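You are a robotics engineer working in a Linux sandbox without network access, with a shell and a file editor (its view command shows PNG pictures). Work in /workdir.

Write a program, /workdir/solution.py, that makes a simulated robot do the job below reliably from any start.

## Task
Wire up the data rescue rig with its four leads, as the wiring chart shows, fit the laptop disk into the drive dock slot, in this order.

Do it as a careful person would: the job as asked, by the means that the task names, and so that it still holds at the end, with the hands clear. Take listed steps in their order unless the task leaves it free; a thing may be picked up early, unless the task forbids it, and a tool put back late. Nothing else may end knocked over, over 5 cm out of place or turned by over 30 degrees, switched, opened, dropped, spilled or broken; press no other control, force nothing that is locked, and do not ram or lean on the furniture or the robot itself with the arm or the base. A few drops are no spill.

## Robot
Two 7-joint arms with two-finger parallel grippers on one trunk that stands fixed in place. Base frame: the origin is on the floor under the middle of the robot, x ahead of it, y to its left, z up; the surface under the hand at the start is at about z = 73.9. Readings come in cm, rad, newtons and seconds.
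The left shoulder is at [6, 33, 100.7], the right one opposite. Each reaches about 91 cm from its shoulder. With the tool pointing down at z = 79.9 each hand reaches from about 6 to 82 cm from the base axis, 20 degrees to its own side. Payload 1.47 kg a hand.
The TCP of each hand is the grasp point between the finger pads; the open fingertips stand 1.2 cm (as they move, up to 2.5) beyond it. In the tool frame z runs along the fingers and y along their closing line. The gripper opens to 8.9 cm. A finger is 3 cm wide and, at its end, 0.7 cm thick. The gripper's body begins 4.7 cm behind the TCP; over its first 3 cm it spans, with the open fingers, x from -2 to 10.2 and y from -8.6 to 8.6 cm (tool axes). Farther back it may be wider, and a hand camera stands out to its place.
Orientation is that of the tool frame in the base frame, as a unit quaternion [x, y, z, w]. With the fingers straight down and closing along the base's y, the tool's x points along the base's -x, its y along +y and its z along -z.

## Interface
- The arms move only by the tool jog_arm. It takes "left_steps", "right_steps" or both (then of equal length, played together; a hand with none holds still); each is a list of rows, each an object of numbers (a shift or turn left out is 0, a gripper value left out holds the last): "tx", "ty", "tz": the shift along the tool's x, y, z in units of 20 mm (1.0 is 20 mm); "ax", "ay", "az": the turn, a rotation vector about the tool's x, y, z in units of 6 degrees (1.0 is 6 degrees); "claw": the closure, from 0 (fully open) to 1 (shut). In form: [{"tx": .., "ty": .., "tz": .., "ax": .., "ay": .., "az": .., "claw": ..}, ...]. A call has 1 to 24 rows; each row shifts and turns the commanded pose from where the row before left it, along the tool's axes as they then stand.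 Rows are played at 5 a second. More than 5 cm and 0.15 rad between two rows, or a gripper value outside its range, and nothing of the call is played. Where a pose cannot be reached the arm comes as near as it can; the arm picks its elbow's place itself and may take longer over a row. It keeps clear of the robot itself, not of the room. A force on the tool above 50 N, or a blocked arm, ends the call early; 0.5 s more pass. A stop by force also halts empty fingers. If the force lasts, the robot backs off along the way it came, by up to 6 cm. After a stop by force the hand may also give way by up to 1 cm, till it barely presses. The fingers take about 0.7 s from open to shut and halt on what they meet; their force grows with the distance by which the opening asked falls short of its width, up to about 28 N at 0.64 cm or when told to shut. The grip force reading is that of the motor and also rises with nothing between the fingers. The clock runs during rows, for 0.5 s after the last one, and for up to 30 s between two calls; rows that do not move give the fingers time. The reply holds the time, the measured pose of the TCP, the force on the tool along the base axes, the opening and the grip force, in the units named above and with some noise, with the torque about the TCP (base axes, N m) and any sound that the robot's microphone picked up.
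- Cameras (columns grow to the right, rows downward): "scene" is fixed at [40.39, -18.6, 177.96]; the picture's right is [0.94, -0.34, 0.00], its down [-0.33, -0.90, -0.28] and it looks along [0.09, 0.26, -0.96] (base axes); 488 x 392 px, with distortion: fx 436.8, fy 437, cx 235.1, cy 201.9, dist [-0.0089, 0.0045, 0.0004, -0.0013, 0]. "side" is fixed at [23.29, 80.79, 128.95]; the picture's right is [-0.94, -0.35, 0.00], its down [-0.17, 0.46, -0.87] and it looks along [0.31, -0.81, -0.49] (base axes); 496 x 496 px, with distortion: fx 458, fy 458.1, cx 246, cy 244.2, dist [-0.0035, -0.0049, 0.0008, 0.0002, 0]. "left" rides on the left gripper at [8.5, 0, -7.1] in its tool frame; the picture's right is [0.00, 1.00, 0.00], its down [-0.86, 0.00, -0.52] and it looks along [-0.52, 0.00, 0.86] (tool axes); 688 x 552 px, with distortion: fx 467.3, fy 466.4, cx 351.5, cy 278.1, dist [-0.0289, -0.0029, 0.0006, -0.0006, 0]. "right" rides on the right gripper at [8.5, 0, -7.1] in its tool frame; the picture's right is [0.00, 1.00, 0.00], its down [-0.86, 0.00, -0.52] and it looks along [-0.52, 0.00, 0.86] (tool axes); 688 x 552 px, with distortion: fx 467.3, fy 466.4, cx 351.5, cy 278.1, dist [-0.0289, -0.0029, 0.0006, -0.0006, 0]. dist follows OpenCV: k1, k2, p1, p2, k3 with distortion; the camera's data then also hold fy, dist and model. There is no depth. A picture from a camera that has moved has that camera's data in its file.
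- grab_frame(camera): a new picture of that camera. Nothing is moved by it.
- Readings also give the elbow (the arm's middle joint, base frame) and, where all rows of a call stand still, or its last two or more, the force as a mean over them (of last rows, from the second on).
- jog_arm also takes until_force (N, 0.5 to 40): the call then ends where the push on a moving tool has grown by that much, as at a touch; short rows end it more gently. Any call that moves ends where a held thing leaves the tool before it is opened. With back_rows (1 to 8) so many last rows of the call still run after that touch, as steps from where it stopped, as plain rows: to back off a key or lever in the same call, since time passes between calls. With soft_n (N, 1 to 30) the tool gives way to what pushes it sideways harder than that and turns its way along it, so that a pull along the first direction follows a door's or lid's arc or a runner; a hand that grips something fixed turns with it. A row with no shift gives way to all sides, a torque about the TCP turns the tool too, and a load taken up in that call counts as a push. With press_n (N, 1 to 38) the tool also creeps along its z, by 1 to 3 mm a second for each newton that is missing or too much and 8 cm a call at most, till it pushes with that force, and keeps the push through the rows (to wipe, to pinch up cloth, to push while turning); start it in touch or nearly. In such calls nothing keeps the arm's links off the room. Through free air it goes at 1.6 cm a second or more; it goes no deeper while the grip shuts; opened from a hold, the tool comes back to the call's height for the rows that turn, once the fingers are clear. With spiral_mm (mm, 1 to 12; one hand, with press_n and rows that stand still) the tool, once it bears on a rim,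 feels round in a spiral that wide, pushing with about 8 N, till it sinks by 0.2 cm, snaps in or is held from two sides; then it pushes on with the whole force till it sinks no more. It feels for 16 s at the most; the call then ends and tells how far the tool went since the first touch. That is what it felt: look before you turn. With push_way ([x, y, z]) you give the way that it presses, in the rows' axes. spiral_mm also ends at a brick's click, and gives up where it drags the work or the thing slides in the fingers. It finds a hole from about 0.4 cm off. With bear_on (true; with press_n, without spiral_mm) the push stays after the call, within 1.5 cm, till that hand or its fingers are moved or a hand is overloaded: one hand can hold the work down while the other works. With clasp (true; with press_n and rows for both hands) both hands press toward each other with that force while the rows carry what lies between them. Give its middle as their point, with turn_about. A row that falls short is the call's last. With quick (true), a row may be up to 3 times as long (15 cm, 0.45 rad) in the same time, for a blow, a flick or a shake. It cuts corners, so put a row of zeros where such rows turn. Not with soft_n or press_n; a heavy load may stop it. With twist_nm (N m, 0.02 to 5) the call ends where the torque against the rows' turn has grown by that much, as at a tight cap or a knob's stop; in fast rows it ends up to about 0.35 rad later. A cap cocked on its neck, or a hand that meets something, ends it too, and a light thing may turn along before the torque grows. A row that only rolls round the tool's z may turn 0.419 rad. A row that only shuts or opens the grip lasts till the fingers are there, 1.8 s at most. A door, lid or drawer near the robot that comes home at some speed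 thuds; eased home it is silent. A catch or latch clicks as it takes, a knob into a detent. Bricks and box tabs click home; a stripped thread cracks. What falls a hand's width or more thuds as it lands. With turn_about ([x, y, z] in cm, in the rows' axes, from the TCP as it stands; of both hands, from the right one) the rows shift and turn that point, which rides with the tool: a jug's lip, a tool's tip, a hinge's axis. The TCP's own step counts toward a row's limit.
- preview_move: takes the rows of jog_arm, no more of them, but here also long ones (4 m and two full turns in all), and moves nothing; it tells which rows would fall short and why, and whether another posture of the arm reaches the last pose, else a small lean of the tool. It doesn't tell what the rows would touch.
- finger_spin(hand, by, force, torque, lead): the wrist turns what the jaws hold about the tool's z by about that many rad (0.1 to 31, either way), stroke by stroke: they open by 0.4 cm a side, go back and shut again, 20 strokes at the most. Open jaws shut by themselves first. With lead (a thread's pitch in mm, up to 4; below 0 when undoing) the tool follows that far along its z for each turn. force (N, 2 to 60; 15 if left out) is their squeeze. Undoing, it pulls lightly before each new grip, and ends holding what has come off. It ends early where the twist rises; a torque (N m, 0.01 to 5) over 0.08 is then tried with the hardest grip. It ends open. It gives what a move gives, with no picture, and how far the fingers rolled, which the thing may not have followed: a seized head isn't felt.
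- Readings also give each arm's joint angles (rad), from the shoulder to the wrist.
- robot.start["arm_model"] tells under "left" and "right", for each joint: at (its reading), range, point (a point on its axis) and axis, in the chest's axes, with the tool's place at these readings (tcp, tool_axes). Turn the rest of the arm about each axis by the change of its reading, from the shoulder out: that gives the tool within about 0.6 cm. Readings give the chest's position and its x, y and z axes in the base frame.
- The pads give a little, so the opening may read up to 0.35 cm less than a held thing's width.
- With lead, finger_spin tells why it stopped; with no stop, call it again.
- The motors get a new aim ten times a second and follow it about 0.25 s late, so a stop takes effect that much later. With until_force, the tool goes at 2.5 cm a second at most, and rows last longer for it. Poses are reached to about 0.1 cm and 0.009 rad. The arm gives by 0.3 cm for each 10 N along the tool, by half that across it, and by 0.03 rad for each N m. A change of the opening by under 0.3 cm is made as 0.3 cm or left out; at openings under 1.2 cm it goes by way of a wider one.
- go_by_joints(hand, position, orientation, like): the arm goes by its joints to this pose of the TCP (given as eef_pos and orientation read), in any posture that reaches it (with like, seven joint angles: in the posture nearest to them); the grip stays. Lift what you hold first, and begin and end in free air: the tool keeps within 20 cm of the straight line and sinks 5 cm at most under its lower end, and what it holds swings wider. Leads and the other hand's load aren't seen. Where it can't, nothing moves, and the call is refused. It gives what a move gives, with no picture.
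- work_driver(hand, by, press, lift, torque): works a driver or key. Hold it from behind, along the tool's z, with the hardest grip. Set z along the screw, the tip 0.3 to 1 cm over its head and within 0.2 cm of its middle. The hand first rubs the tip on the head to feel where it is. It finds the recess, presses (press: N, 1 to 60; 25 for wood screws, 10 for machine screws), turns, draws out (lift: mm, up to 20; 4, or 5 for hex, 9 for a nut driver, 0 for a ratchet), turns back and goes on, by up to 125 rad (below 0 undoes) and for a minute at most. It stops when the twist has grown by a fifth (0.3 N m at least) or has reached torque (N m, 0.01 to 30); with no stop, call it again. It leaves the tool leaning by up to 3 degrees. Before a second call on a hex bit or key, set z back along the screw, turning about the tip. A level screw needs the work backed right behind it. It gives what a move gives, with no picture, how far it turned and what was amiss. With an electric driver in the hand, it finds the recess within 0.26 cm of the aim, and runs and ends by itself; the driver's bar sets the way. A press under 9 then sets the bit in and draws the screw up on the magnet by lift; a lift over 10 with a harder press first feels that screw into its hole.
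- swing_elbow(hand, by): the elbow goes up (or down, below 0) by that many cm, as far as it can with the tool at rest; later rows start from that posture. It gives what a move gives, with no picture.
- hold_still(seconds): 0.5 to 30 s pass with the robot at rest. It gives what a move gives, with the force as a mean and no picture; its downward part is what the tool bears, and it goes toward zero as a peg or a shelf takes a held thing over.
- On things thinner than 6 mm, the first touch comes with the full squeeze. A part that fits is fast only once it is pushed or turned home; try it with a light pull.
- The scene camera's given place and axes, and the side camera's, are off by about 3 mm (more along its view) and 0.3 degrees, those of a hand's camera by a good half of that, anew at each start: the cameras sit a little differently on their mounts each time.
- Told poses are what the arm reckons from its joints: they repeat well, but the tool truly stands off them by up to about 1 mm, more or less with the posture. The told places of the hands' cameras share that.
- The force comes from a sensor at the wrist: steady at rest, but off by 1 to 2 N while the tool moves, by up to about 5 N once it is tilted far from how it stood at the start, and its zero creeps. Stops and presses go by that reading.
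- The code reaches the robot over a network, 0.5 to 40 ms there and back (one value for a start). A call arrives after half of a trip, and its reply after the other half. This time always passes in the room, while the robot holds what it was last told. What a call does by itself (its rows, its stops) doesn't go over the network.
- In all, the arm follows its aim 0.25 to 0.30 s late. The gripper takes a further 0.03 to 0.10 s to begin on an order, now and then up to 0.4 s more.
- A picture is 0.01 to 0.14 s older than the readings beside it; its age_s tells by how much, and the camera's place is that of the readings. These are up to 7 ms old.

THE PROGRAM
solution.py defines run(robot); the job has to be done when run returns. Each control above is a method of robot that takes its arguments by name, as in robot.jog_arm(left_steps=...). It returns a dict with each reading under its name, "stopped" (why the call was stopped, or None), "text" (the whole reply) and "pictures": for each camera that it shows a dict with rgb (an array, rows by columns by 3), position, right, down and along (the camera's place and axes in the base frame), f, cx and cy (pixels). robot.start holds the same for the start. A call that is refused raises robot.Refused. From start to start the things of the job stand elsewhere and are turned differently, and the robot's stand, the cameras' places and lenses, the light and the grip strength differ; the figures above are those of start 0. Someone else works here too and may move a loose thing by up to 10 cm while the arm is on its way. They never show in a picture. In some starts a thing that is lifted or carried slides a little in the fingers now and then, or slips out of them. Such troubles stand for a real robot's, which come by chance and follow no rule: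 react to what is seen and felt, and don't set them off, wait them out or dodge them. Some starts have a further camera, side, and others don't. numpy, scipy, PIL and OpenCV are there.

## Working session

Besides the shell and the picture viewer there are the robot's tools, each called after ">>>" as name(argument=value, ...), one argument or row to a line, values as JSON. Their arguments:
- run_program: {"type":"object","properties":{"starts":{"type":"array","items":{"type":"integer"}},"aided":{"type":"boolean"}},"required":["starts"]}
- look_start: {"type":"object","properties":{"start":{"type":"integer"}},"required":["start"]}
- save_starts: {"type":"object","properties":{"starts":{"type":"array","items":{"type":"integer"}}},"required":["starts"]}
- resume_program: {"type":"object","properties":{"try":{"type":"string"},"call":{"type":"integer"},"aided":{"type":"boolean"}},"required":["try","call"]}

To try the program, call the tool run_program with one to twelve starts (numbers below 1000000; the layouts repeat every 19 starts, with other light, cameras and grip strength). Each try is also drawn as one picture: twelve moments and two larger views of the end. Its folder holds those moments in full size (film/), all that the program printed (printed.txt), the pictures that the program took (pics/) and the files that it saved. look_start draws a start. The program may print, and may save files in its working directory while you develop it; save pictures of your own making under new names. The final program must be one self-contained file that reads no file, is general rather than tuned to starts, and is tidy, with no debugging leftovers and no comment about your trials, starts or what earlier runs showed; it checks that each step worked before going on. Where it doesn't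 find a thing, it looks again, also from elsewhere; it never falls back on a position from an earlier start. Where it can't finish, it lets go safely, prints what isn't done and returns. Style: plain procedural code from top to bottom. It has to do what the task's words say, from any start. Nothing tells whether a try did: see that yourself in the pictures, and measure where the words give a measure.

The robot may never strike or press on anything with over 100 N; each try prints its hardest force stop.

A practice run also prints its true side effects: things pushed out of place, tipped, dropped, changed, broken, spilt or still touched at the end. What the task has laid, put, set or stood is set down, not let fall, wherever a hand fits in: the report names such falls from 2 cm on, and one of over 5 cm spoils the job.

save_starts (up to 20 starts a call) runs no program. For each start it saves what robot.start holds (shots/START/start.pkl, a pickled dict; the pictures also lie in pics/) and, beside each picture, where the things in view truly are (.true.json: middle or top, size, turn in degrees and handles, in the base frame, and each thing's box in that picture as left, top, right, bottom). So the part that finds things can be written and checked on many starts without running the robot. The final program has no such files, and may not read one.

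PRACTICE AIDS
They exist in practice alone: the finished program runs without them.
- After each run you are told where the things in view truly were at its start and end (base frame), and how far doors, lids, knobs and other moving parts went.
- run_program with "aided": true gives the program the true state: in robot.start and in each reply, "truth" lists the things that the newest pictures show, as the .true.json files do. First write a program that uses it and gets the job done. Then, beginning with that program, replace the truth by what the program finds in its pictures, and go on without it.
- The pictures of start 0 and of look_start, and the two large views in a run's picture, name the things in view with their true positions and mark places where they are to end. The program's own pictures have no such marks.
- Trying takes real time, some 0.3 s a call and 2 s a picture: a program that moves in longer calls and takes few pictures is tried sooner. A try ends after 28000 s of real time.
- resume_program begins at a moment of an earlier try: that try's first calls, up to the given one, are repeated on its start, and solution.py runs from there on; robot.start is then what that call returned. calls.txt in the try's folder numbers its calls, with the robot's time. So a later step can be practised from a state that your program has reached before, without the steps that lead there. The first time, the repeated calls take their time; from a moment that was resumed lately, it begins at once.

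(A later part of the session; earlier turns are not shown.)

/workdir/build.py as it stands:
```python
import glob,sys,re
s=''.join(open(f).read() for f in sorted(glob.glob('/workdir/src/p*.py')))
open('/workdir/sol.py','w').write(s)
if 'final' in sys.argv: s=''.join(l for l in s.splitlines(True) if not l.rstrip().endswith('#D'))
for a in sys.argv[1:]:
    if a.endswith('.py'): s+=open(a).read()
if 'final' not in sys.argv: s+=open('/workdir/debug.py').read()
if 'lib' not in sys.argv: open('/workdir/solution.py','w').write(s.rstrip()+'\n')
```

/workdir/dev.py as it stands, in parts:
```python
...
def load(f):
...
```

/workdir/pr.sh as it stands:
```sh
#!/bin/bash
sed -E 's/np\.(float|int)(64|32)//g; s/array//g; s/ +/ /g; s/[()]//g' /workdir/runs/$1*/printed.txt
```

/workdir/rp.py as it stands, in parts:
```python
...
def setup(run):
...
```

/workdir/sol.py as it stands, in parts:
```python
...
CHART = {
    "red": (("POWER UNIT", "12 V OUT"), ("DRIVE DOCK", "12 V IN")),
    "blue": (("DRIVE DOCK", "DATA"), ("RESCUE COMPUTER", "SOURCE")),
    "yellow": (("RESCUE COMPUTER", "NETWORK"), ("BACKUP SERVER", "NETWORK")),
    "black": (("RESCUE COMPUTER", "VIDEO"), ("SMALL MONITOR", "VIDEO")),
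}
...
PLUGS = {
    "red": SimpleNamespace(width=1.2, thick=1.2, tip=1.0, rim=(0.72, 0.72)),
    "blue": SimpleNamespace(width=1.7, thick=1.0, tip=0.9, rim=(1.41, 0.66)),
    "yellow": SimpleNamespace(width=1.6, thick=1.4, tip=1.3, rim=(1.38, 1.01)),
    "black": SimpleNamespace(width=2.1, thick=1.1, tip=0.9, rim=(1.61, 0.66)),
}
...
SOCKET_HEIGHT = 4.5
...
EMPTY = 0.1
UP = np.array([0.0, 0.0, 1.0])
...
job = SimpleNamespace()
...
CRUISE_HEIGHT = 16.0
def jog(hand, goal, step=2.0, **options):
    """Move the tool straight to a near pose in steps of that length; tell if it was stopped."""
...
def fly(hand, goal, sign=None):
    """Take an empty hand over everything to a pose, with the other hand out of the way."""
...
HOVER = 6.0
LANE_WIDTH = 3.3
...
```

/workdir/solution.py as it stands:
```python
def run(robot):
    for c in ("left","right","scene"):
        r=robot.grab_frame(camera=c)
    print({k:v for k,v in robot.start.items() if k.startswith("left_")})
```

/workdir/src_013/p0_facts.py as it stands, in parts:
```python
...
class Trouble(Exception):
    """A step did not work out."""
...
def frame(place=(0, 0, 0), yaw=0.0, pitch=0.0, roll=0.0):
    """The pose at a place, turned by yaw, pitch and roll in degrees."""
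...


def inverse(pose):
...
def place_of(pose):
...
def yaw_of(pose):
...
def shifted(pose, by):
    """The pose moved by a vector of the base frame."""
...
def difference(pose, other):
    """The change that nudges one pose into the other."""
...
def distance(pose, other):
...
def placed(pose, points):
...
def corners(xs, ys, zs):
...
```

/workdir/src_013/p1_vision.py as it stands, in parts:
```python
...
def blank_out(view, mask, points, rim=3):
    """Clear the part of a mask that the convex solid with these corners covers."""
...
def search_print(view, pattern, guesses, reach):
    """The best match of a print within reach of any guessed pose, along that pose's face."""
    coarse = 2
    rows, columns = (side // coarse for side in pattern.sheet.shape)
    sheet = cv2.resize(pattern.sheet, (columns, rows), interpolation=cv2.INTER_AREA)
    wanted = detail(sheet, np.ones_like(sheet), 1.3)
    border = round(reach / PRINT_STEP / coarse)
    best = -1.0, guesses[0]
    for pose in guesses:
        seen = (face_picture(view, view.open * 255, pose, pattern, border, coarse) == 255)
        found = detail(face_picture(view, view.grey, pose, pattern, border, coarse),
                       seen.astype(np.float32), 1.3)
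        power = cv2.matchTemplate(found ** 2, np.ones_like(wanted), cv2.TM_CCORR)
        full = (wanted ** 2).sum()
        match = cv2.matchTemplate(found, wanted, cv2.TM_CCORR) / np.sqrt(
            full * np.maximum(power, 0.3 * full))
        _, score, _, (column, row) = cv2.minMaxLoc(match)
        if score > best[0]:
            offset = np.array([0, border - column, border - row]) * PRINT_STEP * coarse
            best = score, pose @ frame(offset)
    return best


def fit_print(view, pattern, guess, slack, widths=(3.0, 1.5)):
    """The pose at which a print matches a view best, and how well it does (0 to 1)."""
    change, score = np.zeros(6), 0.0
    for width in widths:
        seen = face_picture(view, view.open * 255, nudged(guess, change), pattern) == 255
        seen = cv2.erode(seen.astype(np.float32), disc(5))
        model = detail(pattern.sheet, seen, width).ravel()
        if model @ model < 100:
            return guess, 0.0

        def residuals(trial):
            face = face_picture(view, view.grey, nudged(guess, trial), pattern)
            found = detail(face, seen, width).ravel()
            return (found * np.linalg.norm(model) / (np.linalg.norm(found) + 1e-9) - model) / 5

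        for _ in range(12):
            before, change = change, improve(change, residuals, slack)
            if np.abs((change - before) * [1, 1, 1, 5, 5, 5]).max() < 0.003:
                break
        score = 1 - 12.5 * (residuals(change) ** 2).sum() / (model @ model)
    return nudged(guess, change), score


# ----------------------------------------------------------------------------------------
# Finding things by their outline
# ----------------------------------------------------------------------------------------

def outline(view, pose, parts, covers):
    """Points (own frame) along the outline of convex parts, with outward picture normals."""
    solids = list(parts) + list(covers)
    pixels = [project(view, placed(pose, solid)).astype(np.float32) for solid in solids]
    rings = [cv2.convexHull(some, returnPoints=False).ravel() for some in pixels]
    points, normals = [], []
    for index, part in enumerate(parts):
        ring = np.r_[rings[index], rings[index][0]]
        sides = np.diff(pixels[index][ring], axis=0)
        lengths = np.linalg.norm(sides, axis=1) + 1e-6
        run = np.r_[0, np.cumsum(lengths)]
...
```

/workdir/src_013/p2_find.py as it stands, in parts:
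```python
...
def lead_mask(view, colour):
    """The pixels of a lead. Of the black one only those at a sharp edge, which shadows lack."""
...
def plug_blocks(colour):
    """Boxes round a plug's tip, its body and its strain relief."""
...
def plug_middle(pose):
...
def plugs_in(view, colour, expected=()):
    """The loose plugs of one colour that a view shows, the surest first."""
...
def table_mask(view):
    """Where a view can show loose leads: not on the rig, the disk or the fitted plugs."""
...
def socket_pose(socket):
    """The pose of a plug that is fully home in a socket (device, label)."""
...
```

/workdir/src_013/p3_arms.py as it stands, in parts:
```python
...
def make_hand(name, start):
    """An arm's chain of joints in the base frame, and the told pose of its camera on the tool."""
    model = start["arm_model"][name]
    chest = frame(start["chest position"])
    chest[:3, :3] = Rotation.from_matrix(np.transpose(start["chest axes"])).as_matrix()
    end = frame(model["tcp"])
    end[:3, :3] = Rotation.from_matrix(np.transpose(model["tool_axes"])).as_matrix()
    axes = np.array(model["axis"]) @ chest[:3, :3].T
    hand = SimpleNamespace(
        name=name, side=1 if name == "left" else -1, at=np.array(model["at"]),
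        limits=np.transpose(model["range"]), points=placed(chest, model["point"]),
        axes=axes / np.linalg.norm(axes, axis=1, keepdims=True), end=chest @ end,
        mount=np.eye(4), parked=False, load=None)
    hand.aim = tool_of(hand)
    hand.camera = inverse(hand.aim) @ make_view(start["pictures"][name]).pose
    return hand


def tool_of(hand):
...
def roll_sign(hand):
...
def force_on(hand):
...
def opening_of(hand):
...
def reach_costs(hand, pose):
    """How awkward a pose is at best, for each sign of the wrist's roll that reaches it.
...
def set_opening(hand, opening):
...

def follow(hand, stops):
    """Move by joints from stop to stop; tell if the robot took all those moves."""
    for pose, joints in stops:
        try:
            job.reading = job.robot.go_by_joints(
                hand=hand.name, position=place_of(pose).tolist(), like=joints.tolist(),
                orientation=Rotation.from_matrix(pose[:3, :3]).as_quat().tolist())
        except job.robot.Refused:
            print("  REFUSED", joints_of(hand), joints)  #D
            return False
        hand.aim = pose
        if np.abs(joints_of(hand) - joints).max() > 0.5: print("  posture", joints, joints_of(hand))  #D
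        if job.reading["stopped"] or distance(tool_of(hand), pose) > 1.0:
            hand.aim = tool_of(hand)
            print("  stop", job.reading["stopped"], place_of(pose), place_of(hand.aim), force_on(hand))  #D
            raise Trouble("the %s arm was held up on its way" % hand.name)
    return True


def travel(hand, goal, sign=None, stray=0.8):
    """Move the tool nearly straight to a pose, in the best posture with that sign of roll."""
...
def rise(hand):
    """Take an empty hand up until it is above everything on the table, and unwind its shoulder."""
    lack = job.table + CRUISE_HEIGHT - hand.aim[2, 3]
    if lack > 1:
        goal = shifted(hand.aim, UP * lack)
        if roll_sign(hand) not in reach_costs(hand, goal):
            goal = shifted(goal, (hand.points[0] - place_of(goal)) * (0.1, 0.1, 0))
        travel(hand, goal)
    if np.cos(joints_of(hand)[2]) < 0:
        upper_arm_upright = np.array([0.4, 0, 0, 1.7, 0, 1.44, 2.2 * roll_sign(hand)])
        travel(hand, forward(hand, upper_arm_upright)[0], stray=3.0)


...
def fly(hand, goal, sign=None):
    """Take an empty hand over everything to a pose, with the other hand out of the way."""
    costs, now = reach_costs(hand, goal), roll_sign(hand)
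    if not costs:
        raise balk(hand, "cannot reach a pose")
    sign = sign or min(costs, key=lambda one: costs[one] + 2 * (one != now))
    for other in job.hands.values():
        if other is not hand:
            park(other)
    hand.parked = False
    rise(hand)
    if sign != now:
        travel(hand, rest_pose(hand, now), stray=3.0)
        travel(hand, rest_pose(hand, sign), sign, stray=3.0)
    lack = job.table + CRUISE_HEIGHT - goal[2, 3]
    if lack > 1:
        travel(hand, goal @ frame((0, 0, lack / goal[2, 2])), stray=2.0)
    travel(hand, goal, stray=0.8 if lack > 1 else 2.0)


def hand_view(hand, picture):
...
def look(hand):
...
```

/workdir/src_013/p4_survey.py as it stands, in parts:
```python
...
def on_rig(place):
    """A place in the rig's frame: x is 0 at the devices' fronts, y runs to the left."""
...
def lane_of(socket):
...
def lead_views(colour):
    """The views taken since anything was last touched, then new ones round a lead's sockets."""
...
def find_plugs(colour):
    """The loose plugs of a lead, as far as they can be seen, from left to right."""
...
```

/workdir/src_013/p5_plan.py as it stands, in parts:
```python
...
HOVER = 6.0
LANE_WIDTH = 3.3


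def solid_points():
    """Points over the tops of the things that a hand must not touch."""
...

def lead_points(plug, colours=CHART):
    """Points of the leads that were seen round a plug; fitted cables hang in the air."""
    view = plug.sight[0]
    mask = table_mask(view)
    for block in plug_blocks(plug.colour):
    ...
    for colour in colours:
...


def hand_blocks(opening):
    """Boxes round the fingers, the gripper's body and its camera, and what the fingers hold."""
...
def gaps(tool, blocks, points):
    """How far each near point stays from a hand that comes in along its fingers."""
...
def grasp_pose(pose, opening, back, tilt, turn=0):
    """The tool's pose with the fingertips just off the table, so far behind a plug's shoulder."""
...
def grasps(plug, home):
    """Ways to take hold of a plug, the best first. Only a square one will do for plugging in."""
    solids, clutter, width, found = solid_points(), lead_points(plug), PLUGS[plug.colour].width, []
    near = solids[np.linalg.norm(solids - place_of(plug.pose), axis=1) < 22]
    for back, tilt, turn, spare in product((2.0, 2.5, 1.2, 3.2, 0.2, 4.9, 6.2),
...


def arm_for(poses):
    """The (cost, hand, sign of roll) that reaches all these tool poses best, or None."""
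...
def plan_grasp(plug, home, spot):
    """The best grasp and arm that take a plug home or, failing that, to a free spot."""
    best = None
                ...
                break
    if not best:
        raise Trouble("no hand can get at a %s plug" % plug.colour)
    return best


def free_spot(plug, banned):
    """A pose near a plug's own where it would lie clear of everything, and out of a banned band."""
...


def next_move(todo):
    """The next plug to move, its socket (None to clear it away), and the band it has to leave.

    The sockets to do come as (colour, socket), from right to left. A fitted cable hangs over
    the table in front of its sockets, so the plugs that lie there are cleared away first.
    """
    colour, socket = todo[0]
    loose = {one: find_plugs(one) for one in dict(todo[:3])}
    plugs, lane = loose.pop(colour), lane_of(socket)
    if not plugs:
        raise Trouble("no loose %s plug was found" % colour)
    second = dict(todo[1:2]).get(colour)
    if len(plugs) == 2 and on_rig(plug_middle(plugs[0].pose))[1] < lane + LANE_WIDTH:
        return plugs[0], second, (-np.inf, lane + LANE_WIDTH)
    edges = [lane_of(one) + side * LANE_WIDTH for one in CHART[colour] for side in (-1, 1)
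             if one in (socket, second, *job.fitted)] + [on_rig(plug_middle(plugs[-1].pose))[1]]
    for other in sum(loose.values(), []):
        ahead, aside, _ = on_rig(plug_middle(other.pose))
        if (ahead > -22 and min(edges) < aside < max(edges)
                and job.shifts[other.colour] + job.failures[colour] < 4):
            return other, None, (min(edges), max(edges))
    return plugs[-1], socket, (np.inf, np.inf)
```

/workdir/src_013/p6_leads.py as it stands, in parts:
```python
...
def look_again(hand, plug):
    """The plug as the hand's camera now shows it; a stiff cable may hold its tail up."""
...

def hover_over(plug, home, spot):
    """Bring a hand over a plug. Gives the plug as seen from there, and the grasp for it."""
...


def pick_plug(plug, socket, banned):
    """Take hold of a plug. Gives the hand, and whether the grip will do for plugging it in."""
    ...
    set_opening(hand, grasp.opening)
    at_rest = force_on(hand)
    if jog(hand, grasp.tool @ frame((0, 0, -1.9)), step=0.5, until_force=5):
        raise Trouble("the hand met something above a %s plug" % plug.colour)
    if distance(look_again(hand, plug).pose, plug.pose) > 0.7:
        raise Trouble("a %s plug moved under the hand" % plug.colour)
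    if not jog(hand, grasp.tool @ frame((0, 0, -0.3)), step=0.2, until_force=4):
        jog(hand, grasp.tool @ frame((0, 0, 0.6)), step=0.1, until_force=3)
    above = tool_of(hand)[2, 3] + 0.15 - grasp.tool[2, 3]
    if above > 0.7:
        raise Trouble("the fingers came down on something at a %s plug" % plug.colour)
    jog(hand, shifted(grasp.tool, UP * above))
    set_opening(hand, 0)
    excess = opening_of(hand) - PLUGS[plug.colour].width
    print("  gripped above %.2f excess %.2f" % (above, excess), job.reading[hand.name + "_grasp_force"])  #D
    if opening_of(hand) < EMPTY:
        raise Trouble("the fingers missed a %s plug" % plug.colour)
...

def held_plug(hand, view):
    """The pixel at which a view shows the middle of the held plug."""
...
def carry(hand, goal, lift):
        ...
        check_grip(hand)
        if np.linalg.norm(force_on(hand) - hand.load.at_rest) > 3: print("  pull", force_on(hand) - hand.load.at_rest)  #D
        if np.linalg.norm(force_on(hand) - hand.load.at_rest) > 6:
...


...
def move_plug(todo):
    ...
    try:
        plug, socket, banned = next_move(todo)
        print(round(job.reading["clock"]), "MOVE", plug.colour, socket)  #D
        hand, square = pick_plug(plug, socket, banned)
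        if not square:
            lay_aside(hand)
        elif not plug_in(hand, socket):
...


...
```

```bash
cd /workdir && cat > ed.py <<'E'
import re
def sub(f,old,new):
    f='/workdir/src/'+[g for g in __import__('os').listdir('/workdir/src') if g.startswith(f)][0]
    s=open(f).read(); assert s.count(old)==1,(f,s.count(old),old[:60]); open(f,'w').write(s.replace(old,new))
def func(f,name,new):
    f='/workdir/src/'+[g for g in __import__('os').listdir('/workdir/src') if g.startswith(f)][0]
    s=open(f).read(); m=re.search(r'^def %s\(.*?(?=^\S|\Z)'%name.replace('(',''),s,re.S|re.M)
    m=re.search(r'^def %s\(.*?\n(?=\n\n\S|\n*\Z)'%name,s,re.S|re.M); assert m,name
    rest=s[m.end():]
    open(f,'w').write(s[:m.start()]+(new.strip('\n')+'\n'+rest if new.strip() else rest.lstrip('\n')))
E
cat > e1.py <<'E'
from ed import *
func('p5','lead_points','''
def lead_spots(view, mask, colour, hanging):
    """Where the pixels of a lead lie: on the table, or on a cable that hangs from a socket."""
    rows, columns = np.nonzero((lead_mask(view, colour) * mask)[::3, ::3])
    rays = np.c_[3 * columns, 3 * rows, np.ones(len(rows))] @ inverse(view.lens).T
    rays = rays @ view.pose[:3, :3].T
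    rays /= rays[:, 2:]
    eye = place_of(view.pose)
    spots = eye + rays * (job.table + 0.4 - eye[2])
    for _ in range(4 * hanging):
        height = np.interp(on_rig(spots)[:, 0], (-17, -6), (0.4, SOCKET_HEIGHT))
        spots = eye + rays * (job.table + height - eye[2])[:, None]
    return spots


def lead_points(view, colours, plug=None):
    """Wherever the leads of these colours may be, as a view shows them, but for one plug."""
    mask = table_mask(view)
    for block in plug_blocks(plug.colour) if plug else ():
        blank_out(view, mask, placed(plug.pose, corners(*block)), rim=6)
    return np.vstack([lead_spots(view, mask, colour, hanging) for colour in colours
                      for hanging in {socket in job.fitted for socket in CHART[colour]}])


def other_things(view, colour):
    """Points of everything but the lead of that colour."""
    return np.vstack([solid_points(), lead_points(view, [one for one in CHART if one != colour])])


def own_lane(colour):
    """A lane in the part of the bench where a loose lead is in no other's way."""
    return min(map(lane_of, CHART[colour])) + 5.5


def shut_in(colour, place):
    """Whether a fitted cable hangs between a place and a lead's own part of the bench."""
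    ahead, aside, _ = on_rig(place)
    low, high = sorted((aside, own_lane(colour)))
    return ahead > -LOOP_DEPTH and any(
        other != colour and low < lane_of(socket) < high for socket, other in job.fitted.items())
''')
sub('p5','LANE_WIDTH = 3.3\n','LANE_WIDTH = 3.3\nLOOP_DEPTH = 22.0\nANYWHERE = (-np.inf, 1)\n')
sub('p5','''    solids, clutter, width, found = solid_points(), lead_points(plug), PLUGS[plug.colour].width, []
''','''    solids, clutter = solid_points(), lead_points(plug.sight[0], CHART, plug)
    width, found = PLUGS[plug.colour].width, []
''')
sub('p5','''take a plug home or, failing that, to a free spot."""''','''take a plug home or else to a free spot, or None."""''')
sub('p5','''    if not best:
        raise Trouble("no hand can get at a %s plug" % plug.colour)
    return best
''','''    return best


def cable_stretches(view, colour):
    """Poses on the straight stretches of a lead that lie free on the table, x along the cable."""
    spots, stretches = lead_spots(view, table_mask(view), colour, False), []
    sockets = [socket_pose(socket) for socket in CHART[colour] if socket in job.fitted]
    for spot in np.unique(spots.round(), axis=0):
        near = spots[np.linalg.norm(spots - spot, axis=1) < 1.9]
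        (across, along), axes = np.linalg.eigh(np.cov(near[:, :2].T, bias=True))
        pose = frame(near.mean(0), np.degrees(np.arctan2(axes[1, 1], axes[0, 1])))
        if (along > 0.8 and across < 0.07 and on_rig(spot)[0] > -LOOP_DEPTH - 2
                and all(distance(pose, socket) > 15 for socket in sockets)
                and not shut_in(colour, spot)):
            stretches.append(pose)
    return stretches


def plan_pull(view, colour, near):
    """A grasp of a lead's cable that pulls it to its own part of the bench, or None.

    It lies as near to a pose as may be or, without one, as far from that part.
    """
    things, opening = other_things(view, colour), 2.6
    middle = job.rig @ frame((-16, own_lane(colour), 0.4))
    for pose in sorted(cable_stretches(view, colour), key=lambda one: (
            -distance(one, middle) if near is None else distance(one, near))):
        way = (place_of(middle) - place_of(pose)) / distance(middle, pose)
        choices = []
        for part, turn in product((1, 0.7, 0.5), (0, 180)):
            pull = way * part * np.clip(distance(middle, pose) + 3, 7, 14)
            tool = grasp_pose(pose, opening, 0, 0, turn)
            ends = [tool, tool @ frame((0, 0, -HOVER)), shifted(tool, pull)]
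            room = min(gaps(end, hand_blocks(opening), things).min() for end in ends)
            arm = room > 0.4 and arm_for(ends)
            if arm:
                choices.append(SimpleNamespace(
                    cost=arm[0] - 20 * part, hand=arm[1], sign=arm[2], tool=tool, opening=opening,
                    pose=pose, spot=shifted(pose, pull)))
        if choices:
            return min(choices, key=lambda grasp: grasp.cost)
    return None
''')
func('p5','free_spot','''
def free_spot(plug, bound):
    """A pose near a plug's own where it would lie clear of everything, beyond a bound."""
    things, (edge, side) = other_things(plug.sight[0], plug.colour), bound
    now, best = on_rig(place_of(plug.pose)), None
    mates = [on_rig(place_of(mate.pose)) for mate in plug.mates]
    for ahead, aside in product((-6, -8, -10, -13, -16), now[1] + np.arange(-18, 19)):
        spot = job.rig @ frame((ahead, aside, PLUGS[plug.colour].thick / 2))
        room = gaps(grasp_pose(spot, 3.4, 2.0, 0), hand_blocks(3.4), things).min()
        lane = min([abs(lane_of(socket) - aside) for socket in job.fitted] + [9])
        cost = (np.hypot(ahead - now[0], aside - now[1]) / 3 + abs(ahead + 8) / 4
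                + 8 * max(1.3 - room, 0) + 3 * max(5 - lane, 0)
                + 30 * shut_in(plug.colour, place_of(spot))
                + np.interp(side * (aside - edge), (0, 1, 4), (30, 5, 0))
                + sum(3 * max(4.5 - (aside - y) * np.sign(now[1] - y), 0) for _, y, _ in mates))
        if not best or cost < best[0]:
            best = cost, spot
    return best[1]
''')
func('p5','next_move','''
def next_move(todo):
    """The next plug to move (None if it is not found), its socket (None to clear it away),
    and the bound (lane, side) beyond which it may be laid down.

    The sockets to do come as (colour, socket), from right to left. A fitted cable hangs over
    the table in front of its sockets, so the plugs that lie there are cleared away first.
    """
    colour, socket = todo[0]
    plugs, lane, second = find_plugs(colour), lane_of(socket), dict(todo[1:2]).get(colour)
    if not plugs:
        return None, socket, ANYWHERE
    if len(plugs) == 2 and on_rig(plug_middle(plugs[0].pose))[1] < lane + LANE_WIDTH:
        return plugs[0], second, (lane + LANE_WIDTH, 1)
    edges = [lane_of(one) + side * LANE_WIDTH for one in CHART[colour] for side in (-1, 1)
             if one in (socket, second, *job.fitted)] + [on_rig(plug_middle(plugs[-1].pose))[1]]
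    for other in dict(todo[:3]):
        if other == colour or job.shifts[other] + job.failures[colour] >= 4:
            continue
        side = 1 if own_lane(other) > own_lane(colour) else -1
        edge, others = side * max(side * one for one in edges), find_plugs(other)[::side]
        places = [on_rig(plug_middle(plug.pose)) for plug in others]
        if any(ahead > -LOOP_DEPTH and side * (aside - edge) < 0 for ahead, aside, _ in places):
            if len(others) == 2 and side * (places[0][1] - edge) < 4:
                return others[0], None, (edge + 4.5 * side, side)
            return others[-1], None, (edge, side)
    return plugs[-1], socket, ANYWHERE
''')

func('p6','hover_over','''
def approach(grasp):
    """Bring a grasp's hand over its place, opened for it."""
    rise(grasp.hand)
    set_opening(grasp.hand, grasp.opening)
    fly(grasp.hand, grasp.tool @ frame((0, 0, -HOVER)), grasp.sign)


def hover_over(plug, home, spot):
    """Bring a hand over a plug. Gives the plug as seen from there, and the grasp for it or None."""
    grasp = plan_grasp(plug, home, spot)
    for _ in range(3):
        if not grasp:
            return plug, None
        approach(grasp)
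        plug = look_again(grasp.hand, plug)
        former, grasp = grasp, plan_grasp(plug, home, spot)
        if (grasp and grasp.hand is former.hand and grasp.sign == former.sign
                and np.abs(difference(former.tool, grasp.tool) * [1, 1, 1, 8, 8, 8]).max() < 1):
            return plug, grasp
    if grasp:
        approach(grasp)
    return plug, grasp


def close_on(hand, tool):
    """Go down to a grasp until the fingertips touch the table, and shut the fingers."""
    if not jog(hand, tool @ frame((0, 0, -0.3)), step=0.2, until_force=4):
        jog(hand, tool @ frame((0, 0, 0.6)), step=0.1, until_force=3)
    above = tool_of(hand)[2, 3] + 0.15 - tool[2, 3]
    if above > 0.7:
        raise Trouble("the %s fingers came down on something" % hand.name)
    jog(hand, shifted(tool, UP * above))
    set_opening(hand, 0)
    print("  gripped above %.2f" % above, end=" ")  #D
    if opening_of(hand) < EMPTY:
        raise Trouble("the %s fingers shut on nothing" % hand.name)


def pick_cable(colour, near):
    """Take hold of a lead's cable, to draw out a plug that is hidden or out of reach."""
    for view in lead_views(colour):
        grasp = plan_pull(view, colour, near)
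        if grasp:
            break
    else:
        raise Trouble("no hand can get at the %s lead" % colour)
    approach(grasp)
    hand, again = grasp.hand, plan_pull(look(grasp.hand), colour, grasp.pose)
    if again and again.hand is hand and again.sign == grasp.sign:
        grasp = again
        travel(hand, grasp.tool @ frame((0, 0, -HOVER)))
    print("  cable", hand.name, on_rig(place_of(grasp.pose)), on_rig(place_of(grasp.spot)), round(yaw_of(grasp.pose)), bool(again))  #D
    at_rest = force_on(hand)
    close_on(hand, grasp.tool)
    print("width", opening_of(hand))  #D
    hand.load = SimpleNamespace(colour=colour, hold=inverse(grasp.tool) @ grasp.pose,
                                width=opening_of(hand), spot=grasp.spot, at_rest=at_rest,
                                square=False)
    return hand
''')
func('p6','pick_plug','''
def pick_plug(plug, socket, bound):
    """Take hold of a plug or, where that cannot be done, of its cable. Gives the hand."""
    if shut_in(plug.colour, plug_middle(plug.pose)) and (
            job.shifts[plug.colour] + job.failures[plug.colour] < 6):
        return pick_cable(plug.colour, plug.pose)
    spot = free_spot(plug, bound)
    plug, grasp = hover_over(plug, socket and socket_pose(socket), spot)
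    if not grasp:
        return pick_cable(plug.colour, plug.pose)
    hand = grasp.hand
    job.misses[plug.colour, grasp.back] += 1
    print("  grasp", hand.name, grasp.sign, grasp.style, grasp.square, round(grasp.cost, 1))  #D
    set_opening(hand, grasp.opening)
    at_rest = force_on(hand)
    if jog(hand, grasp.tool @ frame((0, 0, -1.9)), step=0.5, until_force=5):
        raise Trouble("the hand met something above a %s plug" % plug.colour)
    if distance(look_again(hand, plug).pose, plug.pose) > 0.7:
        raise Trouble("a %s plug moved under the hand" % plug.colour)
    close_on(hand, grasp.tool)
    excess = opening_of(hand) - PLUGS[plug.colour].width
    print("excess %.2f" % excess, job.reading[hand.name + "_grasp_force"])  #D
    hold = inverse(shifted(grasp.tool, place_of(tool_of(hand)) - place_of(grasp.tool))) @ plug.pose
    hold[1, 3] = (inverse(grasp.tool) @ plug.pose)[1, 3]
    hand.load = SimpleNamespace(colour=plug.colour, hold=hold, width=opening_of(hand), spot=spot,
                                at_rest=at_rest, square=grasp.square and abs(excess) < 0.13)
    hand.load.seen = held_plug(hand, look(hand))
    return hand
''')
sub('p6','''        plug, socket, banned = next_move(todo)
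        print(round(job.reading["clock"]), "MOVE", plug.colour, socket)  #D
        hand, square = pick_plug(plug, socket, banned)
        if not square:
''','''        plug, socket, bound = next_move(todo)
        print(round(job.reading["clock"]), "MOVE", plug.colour if plug else "none", socket)  #D
        hand = pick_plug(plug, socket, bound) if plug else pick_cable(todo[0][0], None)
        if not hand.load.square:
''')

sub('p3','''def follow(hand, stops):
    """Move by joints from stop to stop; tell if the robot took all those moves."""
    for pose, joints in stops:
''','''def give_way(hand, at_rest):
    """Follow what pulls or pushes the hand. A cable that has caught on it goes slack and drops."""
    pull = force_on(hand) - at_rest
    strength = np.linalg.norm(pull)
    print("  give way", pull, place_of(hand.aim))  #D
    if strength > 2.5:
        jog(hand, shifted(hand.aim, 4 * pull / strength), step=0.5,
            until_force=float(min(strength + 4, 40)))


def follow(hand, stops):
    """Move by joints from stop to stop; tell if the robot took all those moves."""
    at_rest = force_on(hand)
    for pose, joints in stops:
''')
sub('p3','''            raise Trouble("the %s arm was held up''','''            give_way(hand, at_rest)
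            raise Trouble("the %s arm was held up''')
sub('p3','''    lack = job.table + CRUISE_HEIGHT - hand.aim[2, 3]
    if lack > 1:
        goal = shifted(hand.aim, UP * lack)
        if roll_sign(hand) not in reach_costs(hand, goal):
            goal = shifted(goal, (hand.points[0] - place_of(goal)) * (0.1, 0.1, 0))
        travel(hand, goal)
''','''    at_rest = force_on(hand)
    for _ in range(6):
        lack = job.table + CRUISE_HEIGHT - hand.aim[2, 3]
        if lack < 1:
            break
        goal = shifted(hand.aim, UP * lack)
        if roll_sign(hand) not in reach_costs(hand, goal):
            goal = shifted(goal, (hand.points[0] - place_of(goal)) * (0.1, 0.1, 0))
        if jog(hand, goal, step=0.5, until_force=4):
            give_way(hand, at_rest)
        elif distance(hand.aim, goal) > 1:
            travel(hand, goal)
    else:
        raise Trouble("the %s hand does not come free" % hand.name)
''')
E
python e1.py && python build.py && cat > resume.py <<'E'
"""python resume.py RUN LOGINDEX 'python statements' : builds a solution.py that goes on from a logged state"""
import sys,pickle,base64,glob,subprocess,numpy as np
run,i,code=sys.argv[1],int(sys.argv[2]),(sys.argv[3] if len(sys.argv)>3 else 'pass')
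n=run.split('start')[1]
d=pickle.load(open(f'shots/{n}/start.pkl','rb')); L=pickle.load(open(f'runs/{run}/log.pkl','rb'))
d={k:v for k,v in d.items()}; d['pictures']={k:dict(v,rgb=np.full((8,8,3),128,np.uint8)) for k,v in d['pictures'].items()}
mounts={e['hand']:e['mount'] for e in L}
blob=base64.b64encode(pickle.dumps((d,L[i],mounts))).decode()
open('x_resume.py','w').write(f'''
import pickle as _p, base64 as _b
_d,_e,_m=_p.loads(_b.b64decode("{blob}"))
_make=make_hand
def make_hand(name,start):
    job.reading=_d; h=_make(name,_d); job.reading=start; h.aim=tool_of(h); h.mount=_m[name]; h.parked=_e["arms"][name]["parked"]; return h
def calibrate_camera(hand):
    job.robot.start["pictures"]=_d["pictures"]
_find_disk=find_disk
def find_disk(v):
    if not v: _find_disk(v)
def find_rig(v):
    vars(job).update(_e["job"])
    {code}
''')
subprocess.run(['python','build.py','x_resume.py']+sys.argv[4:])
E
cat > t14.py <<'E'
from rp import *
import time
for run,i,c in (('013*65',55,'red'),('013*65',56,'red'),('013*49',35,'blue'),('013*49',36,'blue'),('013*49',24,'black'),('013*49',30,'blue')):
    setup(run); v=view(i); job.balks=Counter()
    p=plugs_in(v,c); t=time.time()
    print(run,i,len(cable_stretches(v,c)),[(on_rig(place_of(q.pose)),shut_in(c,plug_middle(q.pose))) for q in p])
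    g=plan_pull(v,c,p[0].pose if p else None)
    print('   ',g and (g.hand.name,g.sign,on_rig(place_of(g.pose)),round(yaw_of(g.pose)),on_rig(place_of(g.spot))),time.time()-t)
E
python t14.py
```

```text
013*65 55 23 []
    ('left', -1, array([-12.06,  -1.54,   0.4 ]), 118, array([-17.11,  11.09,   0.4 ])) 0.5058810710906982
013*65 56 24 [(array([-8.8, -8.2,  0.6]), True)]
    ('left', -1, array([-12.07,  -1.39,   0.4 ]), 118, array([-17.13,  11.08,   0.4 ])) 0.4846665859222412
013*49 35 9 []
    ('left', -1, array([-10.73, -20.98,   0.4 ]), 94, array([-15.76,  -7.92,   0.4 ])) 0.5279264450073242
013*49 36 14 [(array([ -1.05, -20.64,   0.5 ]), False)]
    ('left', -1, array([-11.18, -21.18,   0.4 ]), 99, array([-15.78,  -7.95,   0.4 ])) 0.5120069980621338
013*49 24 28 [(array([ -6.87, -45.13,   0.55]), False)]
    ('right', -1, array([-11.97, -43.67,   0.4 ]), 164, array([-17.71, -51.93,   0.4 ])) 0.4047720432281494
013*49 30 16 [(array([ -9.52, -13.44,   0.5 ]), False), (array([-13.7 , -12.22,   0.5 ]), False)]
    ('right', -1, array([-14.44, -16.66,   0.4 ]), 76, array([-15.88,  -8.04,   0.4 ])) 0.3706080913543701
```

```bash
cd /workdir && grep grab_frame runs/013_start49/calls.txt | sed -n '36p'; grep grab_frame runs/013_start65/calls.txt | sed -n '56p'; python resume.py 013_start65 59 'globals().update(dock_disk=lambda: None)'
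```

```text
260 313.1 s grab_frame
387 457.2 s grab_frame
```

>>> resume_program(
  try="013_start65",
  call=419,
)

```text
start 65: the program ran to its end; ended at 615 s after 86 calls; force stops 1, the hardest at 72 N; side effects: none; picture: runs/016_start65/film.png
truly, at the start (base frame, cm): red power lead middle [45.8, 17.2, 73.5]; red power plug middle [56.6, 19.1, 73.8], turned -94.0 degrees; red power plug middle [56.3, 14.1, 73.8], turned -94.0 degrees; blue data lead middle [41.2, 4.3, 73.4]; blue data plug middle [49.3, 11.7, 73.7], turned -61.0 degrees; blue data plug middle [51.8, 7.3, 73.7], turned -61.0 degrees; yellow network lead middle [43.4, -18.5, 73.5]; yellow network plug middle [54.4, -17.4, 73.9], turned -98.0 degrees; yellow network plug middle [53.8, -22.4, 73.9], turned -98.0 degrees; black video lead middle [38.2, -30.5, 73.4]; black video plug middle [51.7, -26.1, 73.7], turned -93.0 degrees; black video plug middle [51.3, -36.1, 73.7], turned -93.0 degrees; laptop disk middle [49.1, 36.7, 78.9], turned 18.0 degrees; drive dock slot top [67.3, 14.1, 77.6], turned -91.0 degrees; drive stand middle [49.1, 36.7, 74.5], turned 18.0 degrees; return label middle [48.4, 58.9, 80.7], turned -91.0 degrees
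truly, at the end (base frame, cm): red power lead middle [50.8, 22.7, 75.6]; red power plug middle [61.0, 28.2, 77.6], turned -91.0 degrees; red power plug middle [60.9, 17.0, 77.7], turned -91.0 degrees; blue data lead middle [52.5, 11.9, 78.0]; blue data plug middle [60.6, 11.5, 77.7], turned -95.0 degrees; blue data plug middle [60.5, 1.7, 77.7], turned -96.0 degrees; yellow network lead middle [50.4, -19.8, 75.6]; yellow network plug middle [60.7, -14.1, 77.7], turned -90.0 degrees; yellow network plug middle [60.6, -25.8, 77.7], turned -91.0 degrees; black video lead middle [50.1, -24.7, 75.7]; black video plug middle [60.5, -8.9, 77.7], turned -90.0 degrees; black video plug middle [60.2, -40.8, 77.6], turned -91.0 degrees; laptop disk middle [49.1, 36.7, 78.9], turned 18.0 degrees; drive stand middle [49.1, 36.7, 74.5], turned 18.0 degrees; return label middle [48.4, 58.9, 80.7], turned -91.0 degrees; label feeder middle [53.5, 58.8, 76.9], turned -91.0 degrees
```

```bash
cd /workdir && ./pr.sh 016_start65 | cut -c1-250
```

```text
 give way [-0.2 1.2 -0.8] [52.77 17.85 85.28]
 give way [-0.4 1.9 -0.7] [52.77 17.85 85.96]
 give way [ 0.1 1.4 -1.5] [52.77 17.85 86.55]
 give way [ 0. 1.5 -1.6] [52.77 17.85 86.78]
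 give way [ 0.7 1.1 -2.4] [52.77 17.85 87.19]
 give way [-0.7 1.3 -0.4] [53.8 19.46 85.35]
Note: the left hand does not come free
 give way [ 0.1 1.1 -0.1] [53.8 19.46 86.14]
 give way [ 0.4 0.3 -0.5] [53.8 19.46 86.73]
 give way [ 0.4 0. -1.6] [53.8 19.46 87.09]
 give way [ 0.3 0.8 -1.1] [53.8 19.46 87.22]
 give way [ 0.5 0.3 -1.5] [53.8 19.46 87.41]
 give way [ 0.5 0.8 -1.5] [53.8 19.46 87.5 ]
Note: the left hand does not come free
 give way [ 0.3 -0.4 -0.3] [53.8 19.46 87.74]
 give way [ 0. 0.1 -0.3] [53.8 19.46 87.89]
 give way [ 0.1 0. -0.1] [53.8 19.46 88.01]
 give way [ 0.2 -0.4 -0.3] [53.8 19.46 88.17]
 STOP go_by_joints stopped left hand: the force on the tool passed its limit at 72 N the readings are from after the stop; the commanded pose is now the measured one
 posture [ 2.01 0.8 -2.05 2.38 0.74 1.29 2.44] [ 1.67 0.8 -1.54 2.11 0.94 1.17 2.69]
 stop stopped left hand: the force on the tool passed its limit at 72 N the readings are from after the stop; the commanded pose is now the measured one [42.25 26.57 94.15] [51.17 16.94 88.18] [ 14.8 -13.6 -14.9]
 give way [ 12.5 -10.1 -10.9] [51.17 16.94 88.18]
 jog short None [-0.37 0.78 0.35]
Note: the left arm was held up on its way
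#0 found red [[-5.38, 3.19], -39, 1.82]
540 MOVE red 'DRIVE DOCK', '12 V IN'
#1 again [-0.01 0.03 0.69] 1.84 free [ 0.02 0. -1.33] 1.0
 grasp left 1 2.0, 10, 0, 1.5, 0, 2.8 True 3.3
#2 again [ 0.02 0.03 -0.11] 1.85 free [ 0.06 -0. -2.69] 1.0
 gripped above 0.14 excess 0.00 27.9
#3 held [-0.01 0.08 -3.84] 0.97 [348.26 379.27]
#4 held [ 0.14 0.04 -3.11] 0.96 [348.16 381.97]
 socket [0.05 0.06] 0.98
0.91:-0 0.73:3 0.55:6 0.37:11 0.18:11 -0.02:11 snap [-11.5 -0.1 0.5]
#5 0.33 0.19#6 0.09#7 0.35 0.28 0.22#8 0.14#9 0.29Not done: the disk is not in the dock

 END 8 615 
```

```bash
cd /workdir && cat > t15.py <<'E'
import pickle,glob,numpy as np
from scipy.spatial.transform import Rotation as R
np.set_printoptions(precision=1,suppress=True)
for D in sorted(glob.glob('runs/01[23]_*')):
    L=pickle.load(open(D+'/log.pkl','rb')); o=[]
    for e in L:
        if 'reading' not in e or e['load']: continue
        h=e['hand']; f=np.array(e['reading'][h+'_ft_force']); t=np.degrees(np.arccos(-R.from_quat(e['reading'][h+'_orientation']).as_matrix()[2,2].clip(-1,1)))
        o.append((t,np.linalg.norm(f)))
    o=np.array(o)
    if len(o): print(D[-11:],[round(float(o[(o[:,0]>=a)&(o[:,0]<b),1].max(initial=0)),1) for a,b in ((0,5),(5,15),(15,28),(28,60))])
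E
python t15.py
```

```text
012_start41 [1.4, 1.4, 1.4, 0.0]
012_start47 [0.8, 1.0, 1.1, 0.0]
012_start48 [0.7, 0.7, 1.5, 0.0]
012_start49 [1.3, 1.7, 1.6, 0.0]
012_start50 [0.7, 0.8, 1.0, 0.0]
012_start51 [1.2, 1.2, 1.6, 0.0]
012_start52 [1.0, 1.3, 1.7, 0.0]
012_start53 [1.1, 0.9, 1.3, 0.0]
012_start54 [1.4, 1.6, 1.6, 0.0]
012_start55 [0.6, 0.8, 1.2, 0.0]
012_start56 [1.2, 1.4, 0.6, 0.0]
012_start57 [0.8, 0.5, 0.8, 0.0]
013_start49 [1.0, 1.2, 1.1, 0.0]
013_start56 [0.7, 1.0, 1.0, 0.0]
013_start58 [0.8, 0.7, 0.9, 0.0]
013_start59 [1.3, 1.1, 0.9, 0.0]
013_start60 [0.8, 0.6, 0.8, 0.0]
013_start61 [0.8, 0.8, 0.8, 0.0]
013_start62 [1.3, 1.2, 1.6, 0.0]
013_start63 [1.0, 1.0, 1.5, 0.0]
013_start64 [1.2, 1.1, 1.3, 0.0]
013_start65 [0.7, 1.5, 1.0, 0.0]
013_start69 [0.5, 0.8, 1.2, 0.0]
013_start72 [0.9, 0.8, 1.9, 0.0]
```

```bash
cd /workdir && cat > e2.py <<'E'
from ed import *
func('p3','give_way','''
def give_way(hand):
    """Follow what pulls the hand, if anything does, so that a caught cable goes slack and drops."""
    pull = force_on(hand) - hand.at_rest
    strength = np.linalg.norm(pull)
    if strength > 3:
        print("  give way", pull, place_of(hand.aim))  #D
        jog(hand, shifted(hand.aim, 5 * pull / strength), step=0.5,
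            until_force=float(min(strength + 4, 40)))
''')
sub('p3','''    at_rest = force_on(hand)
    for pose, joints in stops:''','''    for pose, joints in stops:''')
sub('p3','''            give_way(hand, at_rest)
            raise''','''            give_way(hand)
            raise''')
sub('p3','''    at_rest = force_on(hand)
    for _ in range(6):
''','''    for _ in range(8):
        give_way(hand)
''')
sub('p3','''        if jog(hand, goal, step=0.5, until_force=4):
            give_way(hand, at_rest)
        elif distance(hand.aim, goal) > 1:
''','''        if not jog(hand, goal, step=0.5, until_force=5) and distance(hand.aim, goal) > 1:
''')
sub('p3','''    travel(hand, goal, stray=0.8 if lack > 1 else 2.0)
''','''    travel(hand, goal, stray=0.8 if lack > 1 else 2.0)
    hand.at_rest = force_on(hand)
''')
sub('p3','mount=np.eye(4), parked=False, load=None)','mount=np.eye(4), at_rest=np.zeros(3), parked=False, load=None)')
sub('p6','''    at_rest = force_on(hand)
    close_on''','''    close_on''')
sub('p6','''spot=grasp.spot, at_rest=at_rest,
                                square=False)''','''spot=grasp.spot, square=False)''')
sub('p6','''    at_rest = force_on(hand)
    if jog(hand, grasp.tool @''','''    if jog(hand, grasp.tool @''')
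sub('p6','at_rest=at_rest, square=grasp','square=grasp')
import re
s=open('src/p6_leads.py').read().replace('hand.load.at_rest','hand.at_rest'); open('src/p6_leads.py','w').write(s)
E
python e2.py && python resume.py 013_start65 59 'globals().update(dock_disk=lambda: None)'
```

```text
(no output)
```

>>> resume_program(
  try="013_start65",
  call=419,
)

```text
start 65: the program ran to its end; ended at 659 s after 110 calls; force stops 0; side effects: none; picture: runs/017_start65/film.png
truly, at the start (base frame, cm): red power lead middle [45.8, 17.2, 73.5]; red power plug middle [56.6, 19.1, 73.8], turned -94.0 degrees; red power plug middle [56.3, 14.1, 73.8], turned -94.0 degrees; blue data lead middle [41.2, 4.3, 73.4]; blue data plug middle [49.3, 11.7, 73.7], turned -61.0 degrees; blue data plug middle [51.8, 7.3, 73.7], turned -61.0 degrees; yellow network lead middle [43.4, -18.5, 73.5]; yellow network plug middle [54.4, -17.4, 73.9], turned -98.0 degrees; yellow network plug middle [53.8, -22.4, 73.9], turned -98.0 degrees; black video lead middle [38.2, -30.5, 73.4]; black video plug middle [51.7, -26.1, 73.7], turned -93.0 degrees; black video plug middle [51.3, -36.1, 73.7], turned -93.0 degrees; laptop disk middle [49.1, 36.7, 78.9], turned 18.0 degrees; drive dock slot top [67.3, 14.1, 77.6], turned -91.0 degrees; drive stand middle [49.1, 36.7, 74.5], turned 18.0 degrees; return label middle [48.4, 58.9, 80.7], turned -91.0 degrees
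truly, at the end (base frame, cm): red power lead middle [50.8, 22.7, 75.6]; red power plug middle [61.0, 28.2, 77.6], turned -91.0 degrees; red power plug middle [60.9, 17.0, 77.7], turned -91.0 degrees; blue data lead middle [52.5, 10.3, 75.6]; blue data plug middle [60.7, 11.3, 77.7], turned -87.0 degrees; blue data plug middle [60.7, 1.5, 77.7], turned -91.0 degrees; yellow network lead middle [50.4, -19.8, 75.6]; yellow network plug middle [60.7, -14.1, 77.7], turned -90.0 degrees; yellow network plug middle [60.6, -25.8, 77.7], turned -91.0 degrees; black video lead middle [50.1, -24.7, 75.7]; black video plug middle [60.5, -8.9, 77.7], turned -90.0 degrees; black video plug middle [60.2, -40.8, 77.6], turned -91.0 degrees; laptop disk middle [49.1, 36.7, 78.9], turned 18.0 degrees; drive stand middle [49.1, 36.7, 74.5], turned 18.0 degrees; return label middle [48.4, 58.9, 80.7], turned -91.0 degrees; label feeder middle [53.5, 58.8, 76.9], turned -91.0 degrees
```

```bash
cd /workdir && ./pr.sh $(ls runs | tail -1) | cut -c1-250 | head -20; python resume.py 013_start65 55 'globals().update(dock_disk=lambda: None)'
```

```text
 give way [ 2.3 -5.2 -1.8] [52.77 17.85 79.76]
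#0 found red [[-5.33, 3.26], -37, 1.79]
516 MOVE red 'DRIVE DOCK', '12 V IN'
#1 again [-0.06 -0.04 -0.77] 1.84 free [ 0.03 -0.02 -1.23] 1.0
#2 again [0.03 0.02 0.23] 1.82 free [-0. 0.05 -2.56] 1.0
#3 again [ 0.02 -0.06 -0.34] 1.84 free [-0.01 0.02 -0.36] 1.0
 grasp left 1 1.2, 10, 0, 0.7, 0, 2.0 False 5.9
#4 again [0. 0.06 0.13] 1.6 free [ 0.07 -0.02 -2.67] 1.0
 gripped above 0.14 excess 0.00 28.5
#5 held [ 0.13 -0.01 -2.82] 0.99 [348.05 361.08]
#6 found red [[-5.37, 6.84], -25, 1.69]
580 MOVE red 'DRIVE DOCK', '12 V IN'
#7 again [-0.03 -0.04 -0.76] 1.73 free [ 0. 0.02 -1.31] 1.0
 grasp left -1 2.0, 0, 0, 1.5, 0, 0.9 True 2.3
#8 again [ 0. -0.02 0.02] 1.69 free [ 0.09 -0.03 -4.28] 1.0
 gripped above 0.07 excess 0.00 27.7
#9 held [ 0.09 0.03 -8.87] 0.94 [347.86 387.74]
#10 held [ 0.15 -0.05 -2.88] 0.98 [348.25 391.05]
 socket [-0.04 0.08] 0.98
0.87:0 0.70:3 0.57:6 0.43:9 0.32:11 -0.03:11 snap [-11. 0.7 0.8]
```

>>> resume_program(
  try="013_start65",
  call=386,
)

```text
start 65: the program ran to its end; ended at 583 s after 92 calls; force stops 0; side effects: none; picture: runs/018_start65/film.png
truly, at the start (base frame, cm): red power lead middle [45.8, 17.2, 73.5]; red power plug middle [56.6, 19.1, 73.8], turned -94.0 degrees; red power plug middle [56.3, 14.1, 73.8], turned -94.0 degrees; blue data lead middle [41.2, 4.3, 73.4]; blue data plug middle [49.3, 11.7, 73.7], turned -61.0 degrees; blue data plug middle [51.8, 7.3, 73.7], turned -61.0 degrees; yellow network lead middle [43.4, -18.5, 73.5]; yellow network plug middle [54.4, -17.4, 73.9], turned -98.0 degrees; yellow network plug middle [53.8, -22.4, 73.9], turned -98.0 degrees; black video lead middle [38.2, -30.5, 73.4]; black video plug middle [51.7, -26.1, 73.7], turned -93.0 degrees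; black video plug middle [51.3, -36.1, 73.7], turned -93.0 degrees; laptop disk middle [49.1, 36.7, 78.9], turned 18.0 degrees; drive dock slot top [67.3, 14.1, 77.6], turned -91.0 degrees; drive stand middle [49.1, 36.7, 74.5], turned 18.0 degrees; return label middle [48.4, 58.9, 80.7], turned -91.0 degrees
truly, at the end (base frame, cm): red power lead middle [50.8, 22.7, 75.6]; red power plug middle [61.0, 28.2, 77.6], turned -91.0 degrees; red power plug middle [60.9, 17.0, 77.7], turned -91.0 degrees; blue data lead middle [50.5, 6.6, 75.7]; blue data plug middle [60.8, 11.4, 77.7], turned -90.0 degrees; blue data plug middle [60.7, 1.5, 77.6], turned -91.0 degrees; yellow network lead middle [50.4, -19.8, 75.6]; yellow network plug middle [60.7, -14.1, 77.7], turned -90.0 degrees; yellow network plug middle [60.6, -25.8, 77.7], turned -91.0 degrees; black video lead middle [50.1, -24.7, 75.7]; black video plug middle [60.5, -8.9, 77.7], turned -90.0 degrees; black video plug middle [60.2, -40.8, 77.6], turned -91.0 degrees; laptop disk middle [49.1, 36.7, 78.9], turned 18.0 degrees; drive stand middle [49.1, 36.7, 74.5], turned 18.0 degrees; return label middle [48.4, 58.9, 80.7], turned -91.0 degrees; label feeder middle [53.5, 58.8, 76.9], turned -91.0 degrees
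```

```bash
cd /workdir && ./pr.sh $(ls runs | tail -1) | cut -c1-250 | head -40; python resume.py 013_start49 35 'globals().update(dock_disk=lambda: None)'
```

```text
#0#1 found red [[-8.8 , -8.22], -65, 1.68]
462 MOVE red 'DRIVE DOCK', '12 V IN'
#2 cable left [-12.49 -0.81 0.4 ] [-17.08 11.1 0.4 ] 119 True
 gripped above 0.10 width 0.33
#3 found red [[-11.95, 1.99], -58, 1.83]
496 MOVE red 'DRIVE DOCK', '12 V IN'
#4 again [ 0.08 -0.05 -0.82] 1.88 free [ 0.01 0.01 -1.15] 1.0
 grasp left 1 2.0, 10, 0, 1.5, 0, 4.9 True 3.3
#5 again [-0.02 -0.01 -0.04] 1.9 free [ 0.01 0.01 -1.13] 1.0
 gripped above 0.14 excess 0.00 28.2
#6 held [ 0.03 0.03 -2.16] 0.97 [347.91 379.56]
#7 held [ 0.12 0.04 -3.2 ] 0.97 [348.11 381.11]
 socket [0.02 0.01] 0.98
0.89:0 0.67:3 0.53:5 0.37:10 0.10:11 -0.11:13 snap [-12.8 0. 2.4]
#8 0.36 0.17#9 0.09#10 0.33 0.26 0.26#11 0.12#12 0.28Not done: the disk is not in the dock

 END 8 584 
```

>>> resume_program(
  try="013_start49",
  call=259,
)

```text
start 49: the program ran to its end; ended at 594 s after 218 calls; force stops 0; side effects: none; picture: runs/019_start49/film.png
truly, at the start (base frame, cm): red power lead middle [42.2, 16.1, 73.9]; red power plug middle [52.1, 20.7, 74.2], turned -78.0 degrees; red power plug middle [53.2, 15.8, 74.2], turned -78.0 degrees; blue data lead middle [43.7, 2.7, 74.0]; blue data plug middle [53.2, 8.0, 74.1], turned -73.0 degrees; blue data plug middle [54.6, 3.2, 74.1], turned -73.0 degrees; yellow network lead middle [37.2, -1.8, 74.0]; yellow network plug middle [47.8, -4.6, 74.3], turned -120.0 degrees; yellow network plug middle [45.6, -9.1, 74.3], turned -118.0 degrees; black video lead middle [41.1, -27.3, 73.9]; black video plug middle [55.2, -28.9, 74.1], turned -117.0 degrees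; black video plug middle [50.7, -37.8, 74.1], turned -117.0 degrees; laptop disk middle [55.8, 38.4, 79.3], turned -1.0 degrees; drive dock slot top [69.7, 15.7, 78.0], turned -92.0 degrees; drive stand middle [55.8, 38.4, 75.0], turned -1.0 degrees; return label middle [51.5, 60.7, 81.1], turned -92.0 degrees
truly, at the end (base frame, cm): red power lead middle [53.4, 24.6, 76.1]; red power plug middle [63.7, 29.9, 78.1], turned -91.0 degrees; red power plug middle [63.4, 18.7, 78.1], turned -92.0 degrees; blue data lead middle [52.9, 7.6, 76.1]; blue data plug middle [63.2, 13.1, 78.1], turned -92.0 degrees; blue data plug middle [62.9, 3.2, 78.1], turned -92.0 degrees; yellow network lead middle [52.5, -16.7, 76.0]; yellow network plug middle [62.7, -12.4, 78.1], turned -93.0 degrees; yellow network plug middle [62.4, -24.1, 78.1], turned -92.0 degrees; black video lead middle [52.0, -22.9, 76.0]; black video plug middle [62.6, -7.2, 78.1], turned -91.0 degrees; black video plug middle [61.8, -39.1, 78.1], turned -92.0 degrees; laptop disk middle [55.8, 38.4, 79.3], turned -1.0 degrees; drive dock slot top [69.7, 15.7, 78.0], turned -92.0 degrees; drive stand middle [55.8, 38.4, 75.0], turned -1.0 degrees; return label middle [51.5, 60.7, 81.1], turned -92.0 degrees
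```

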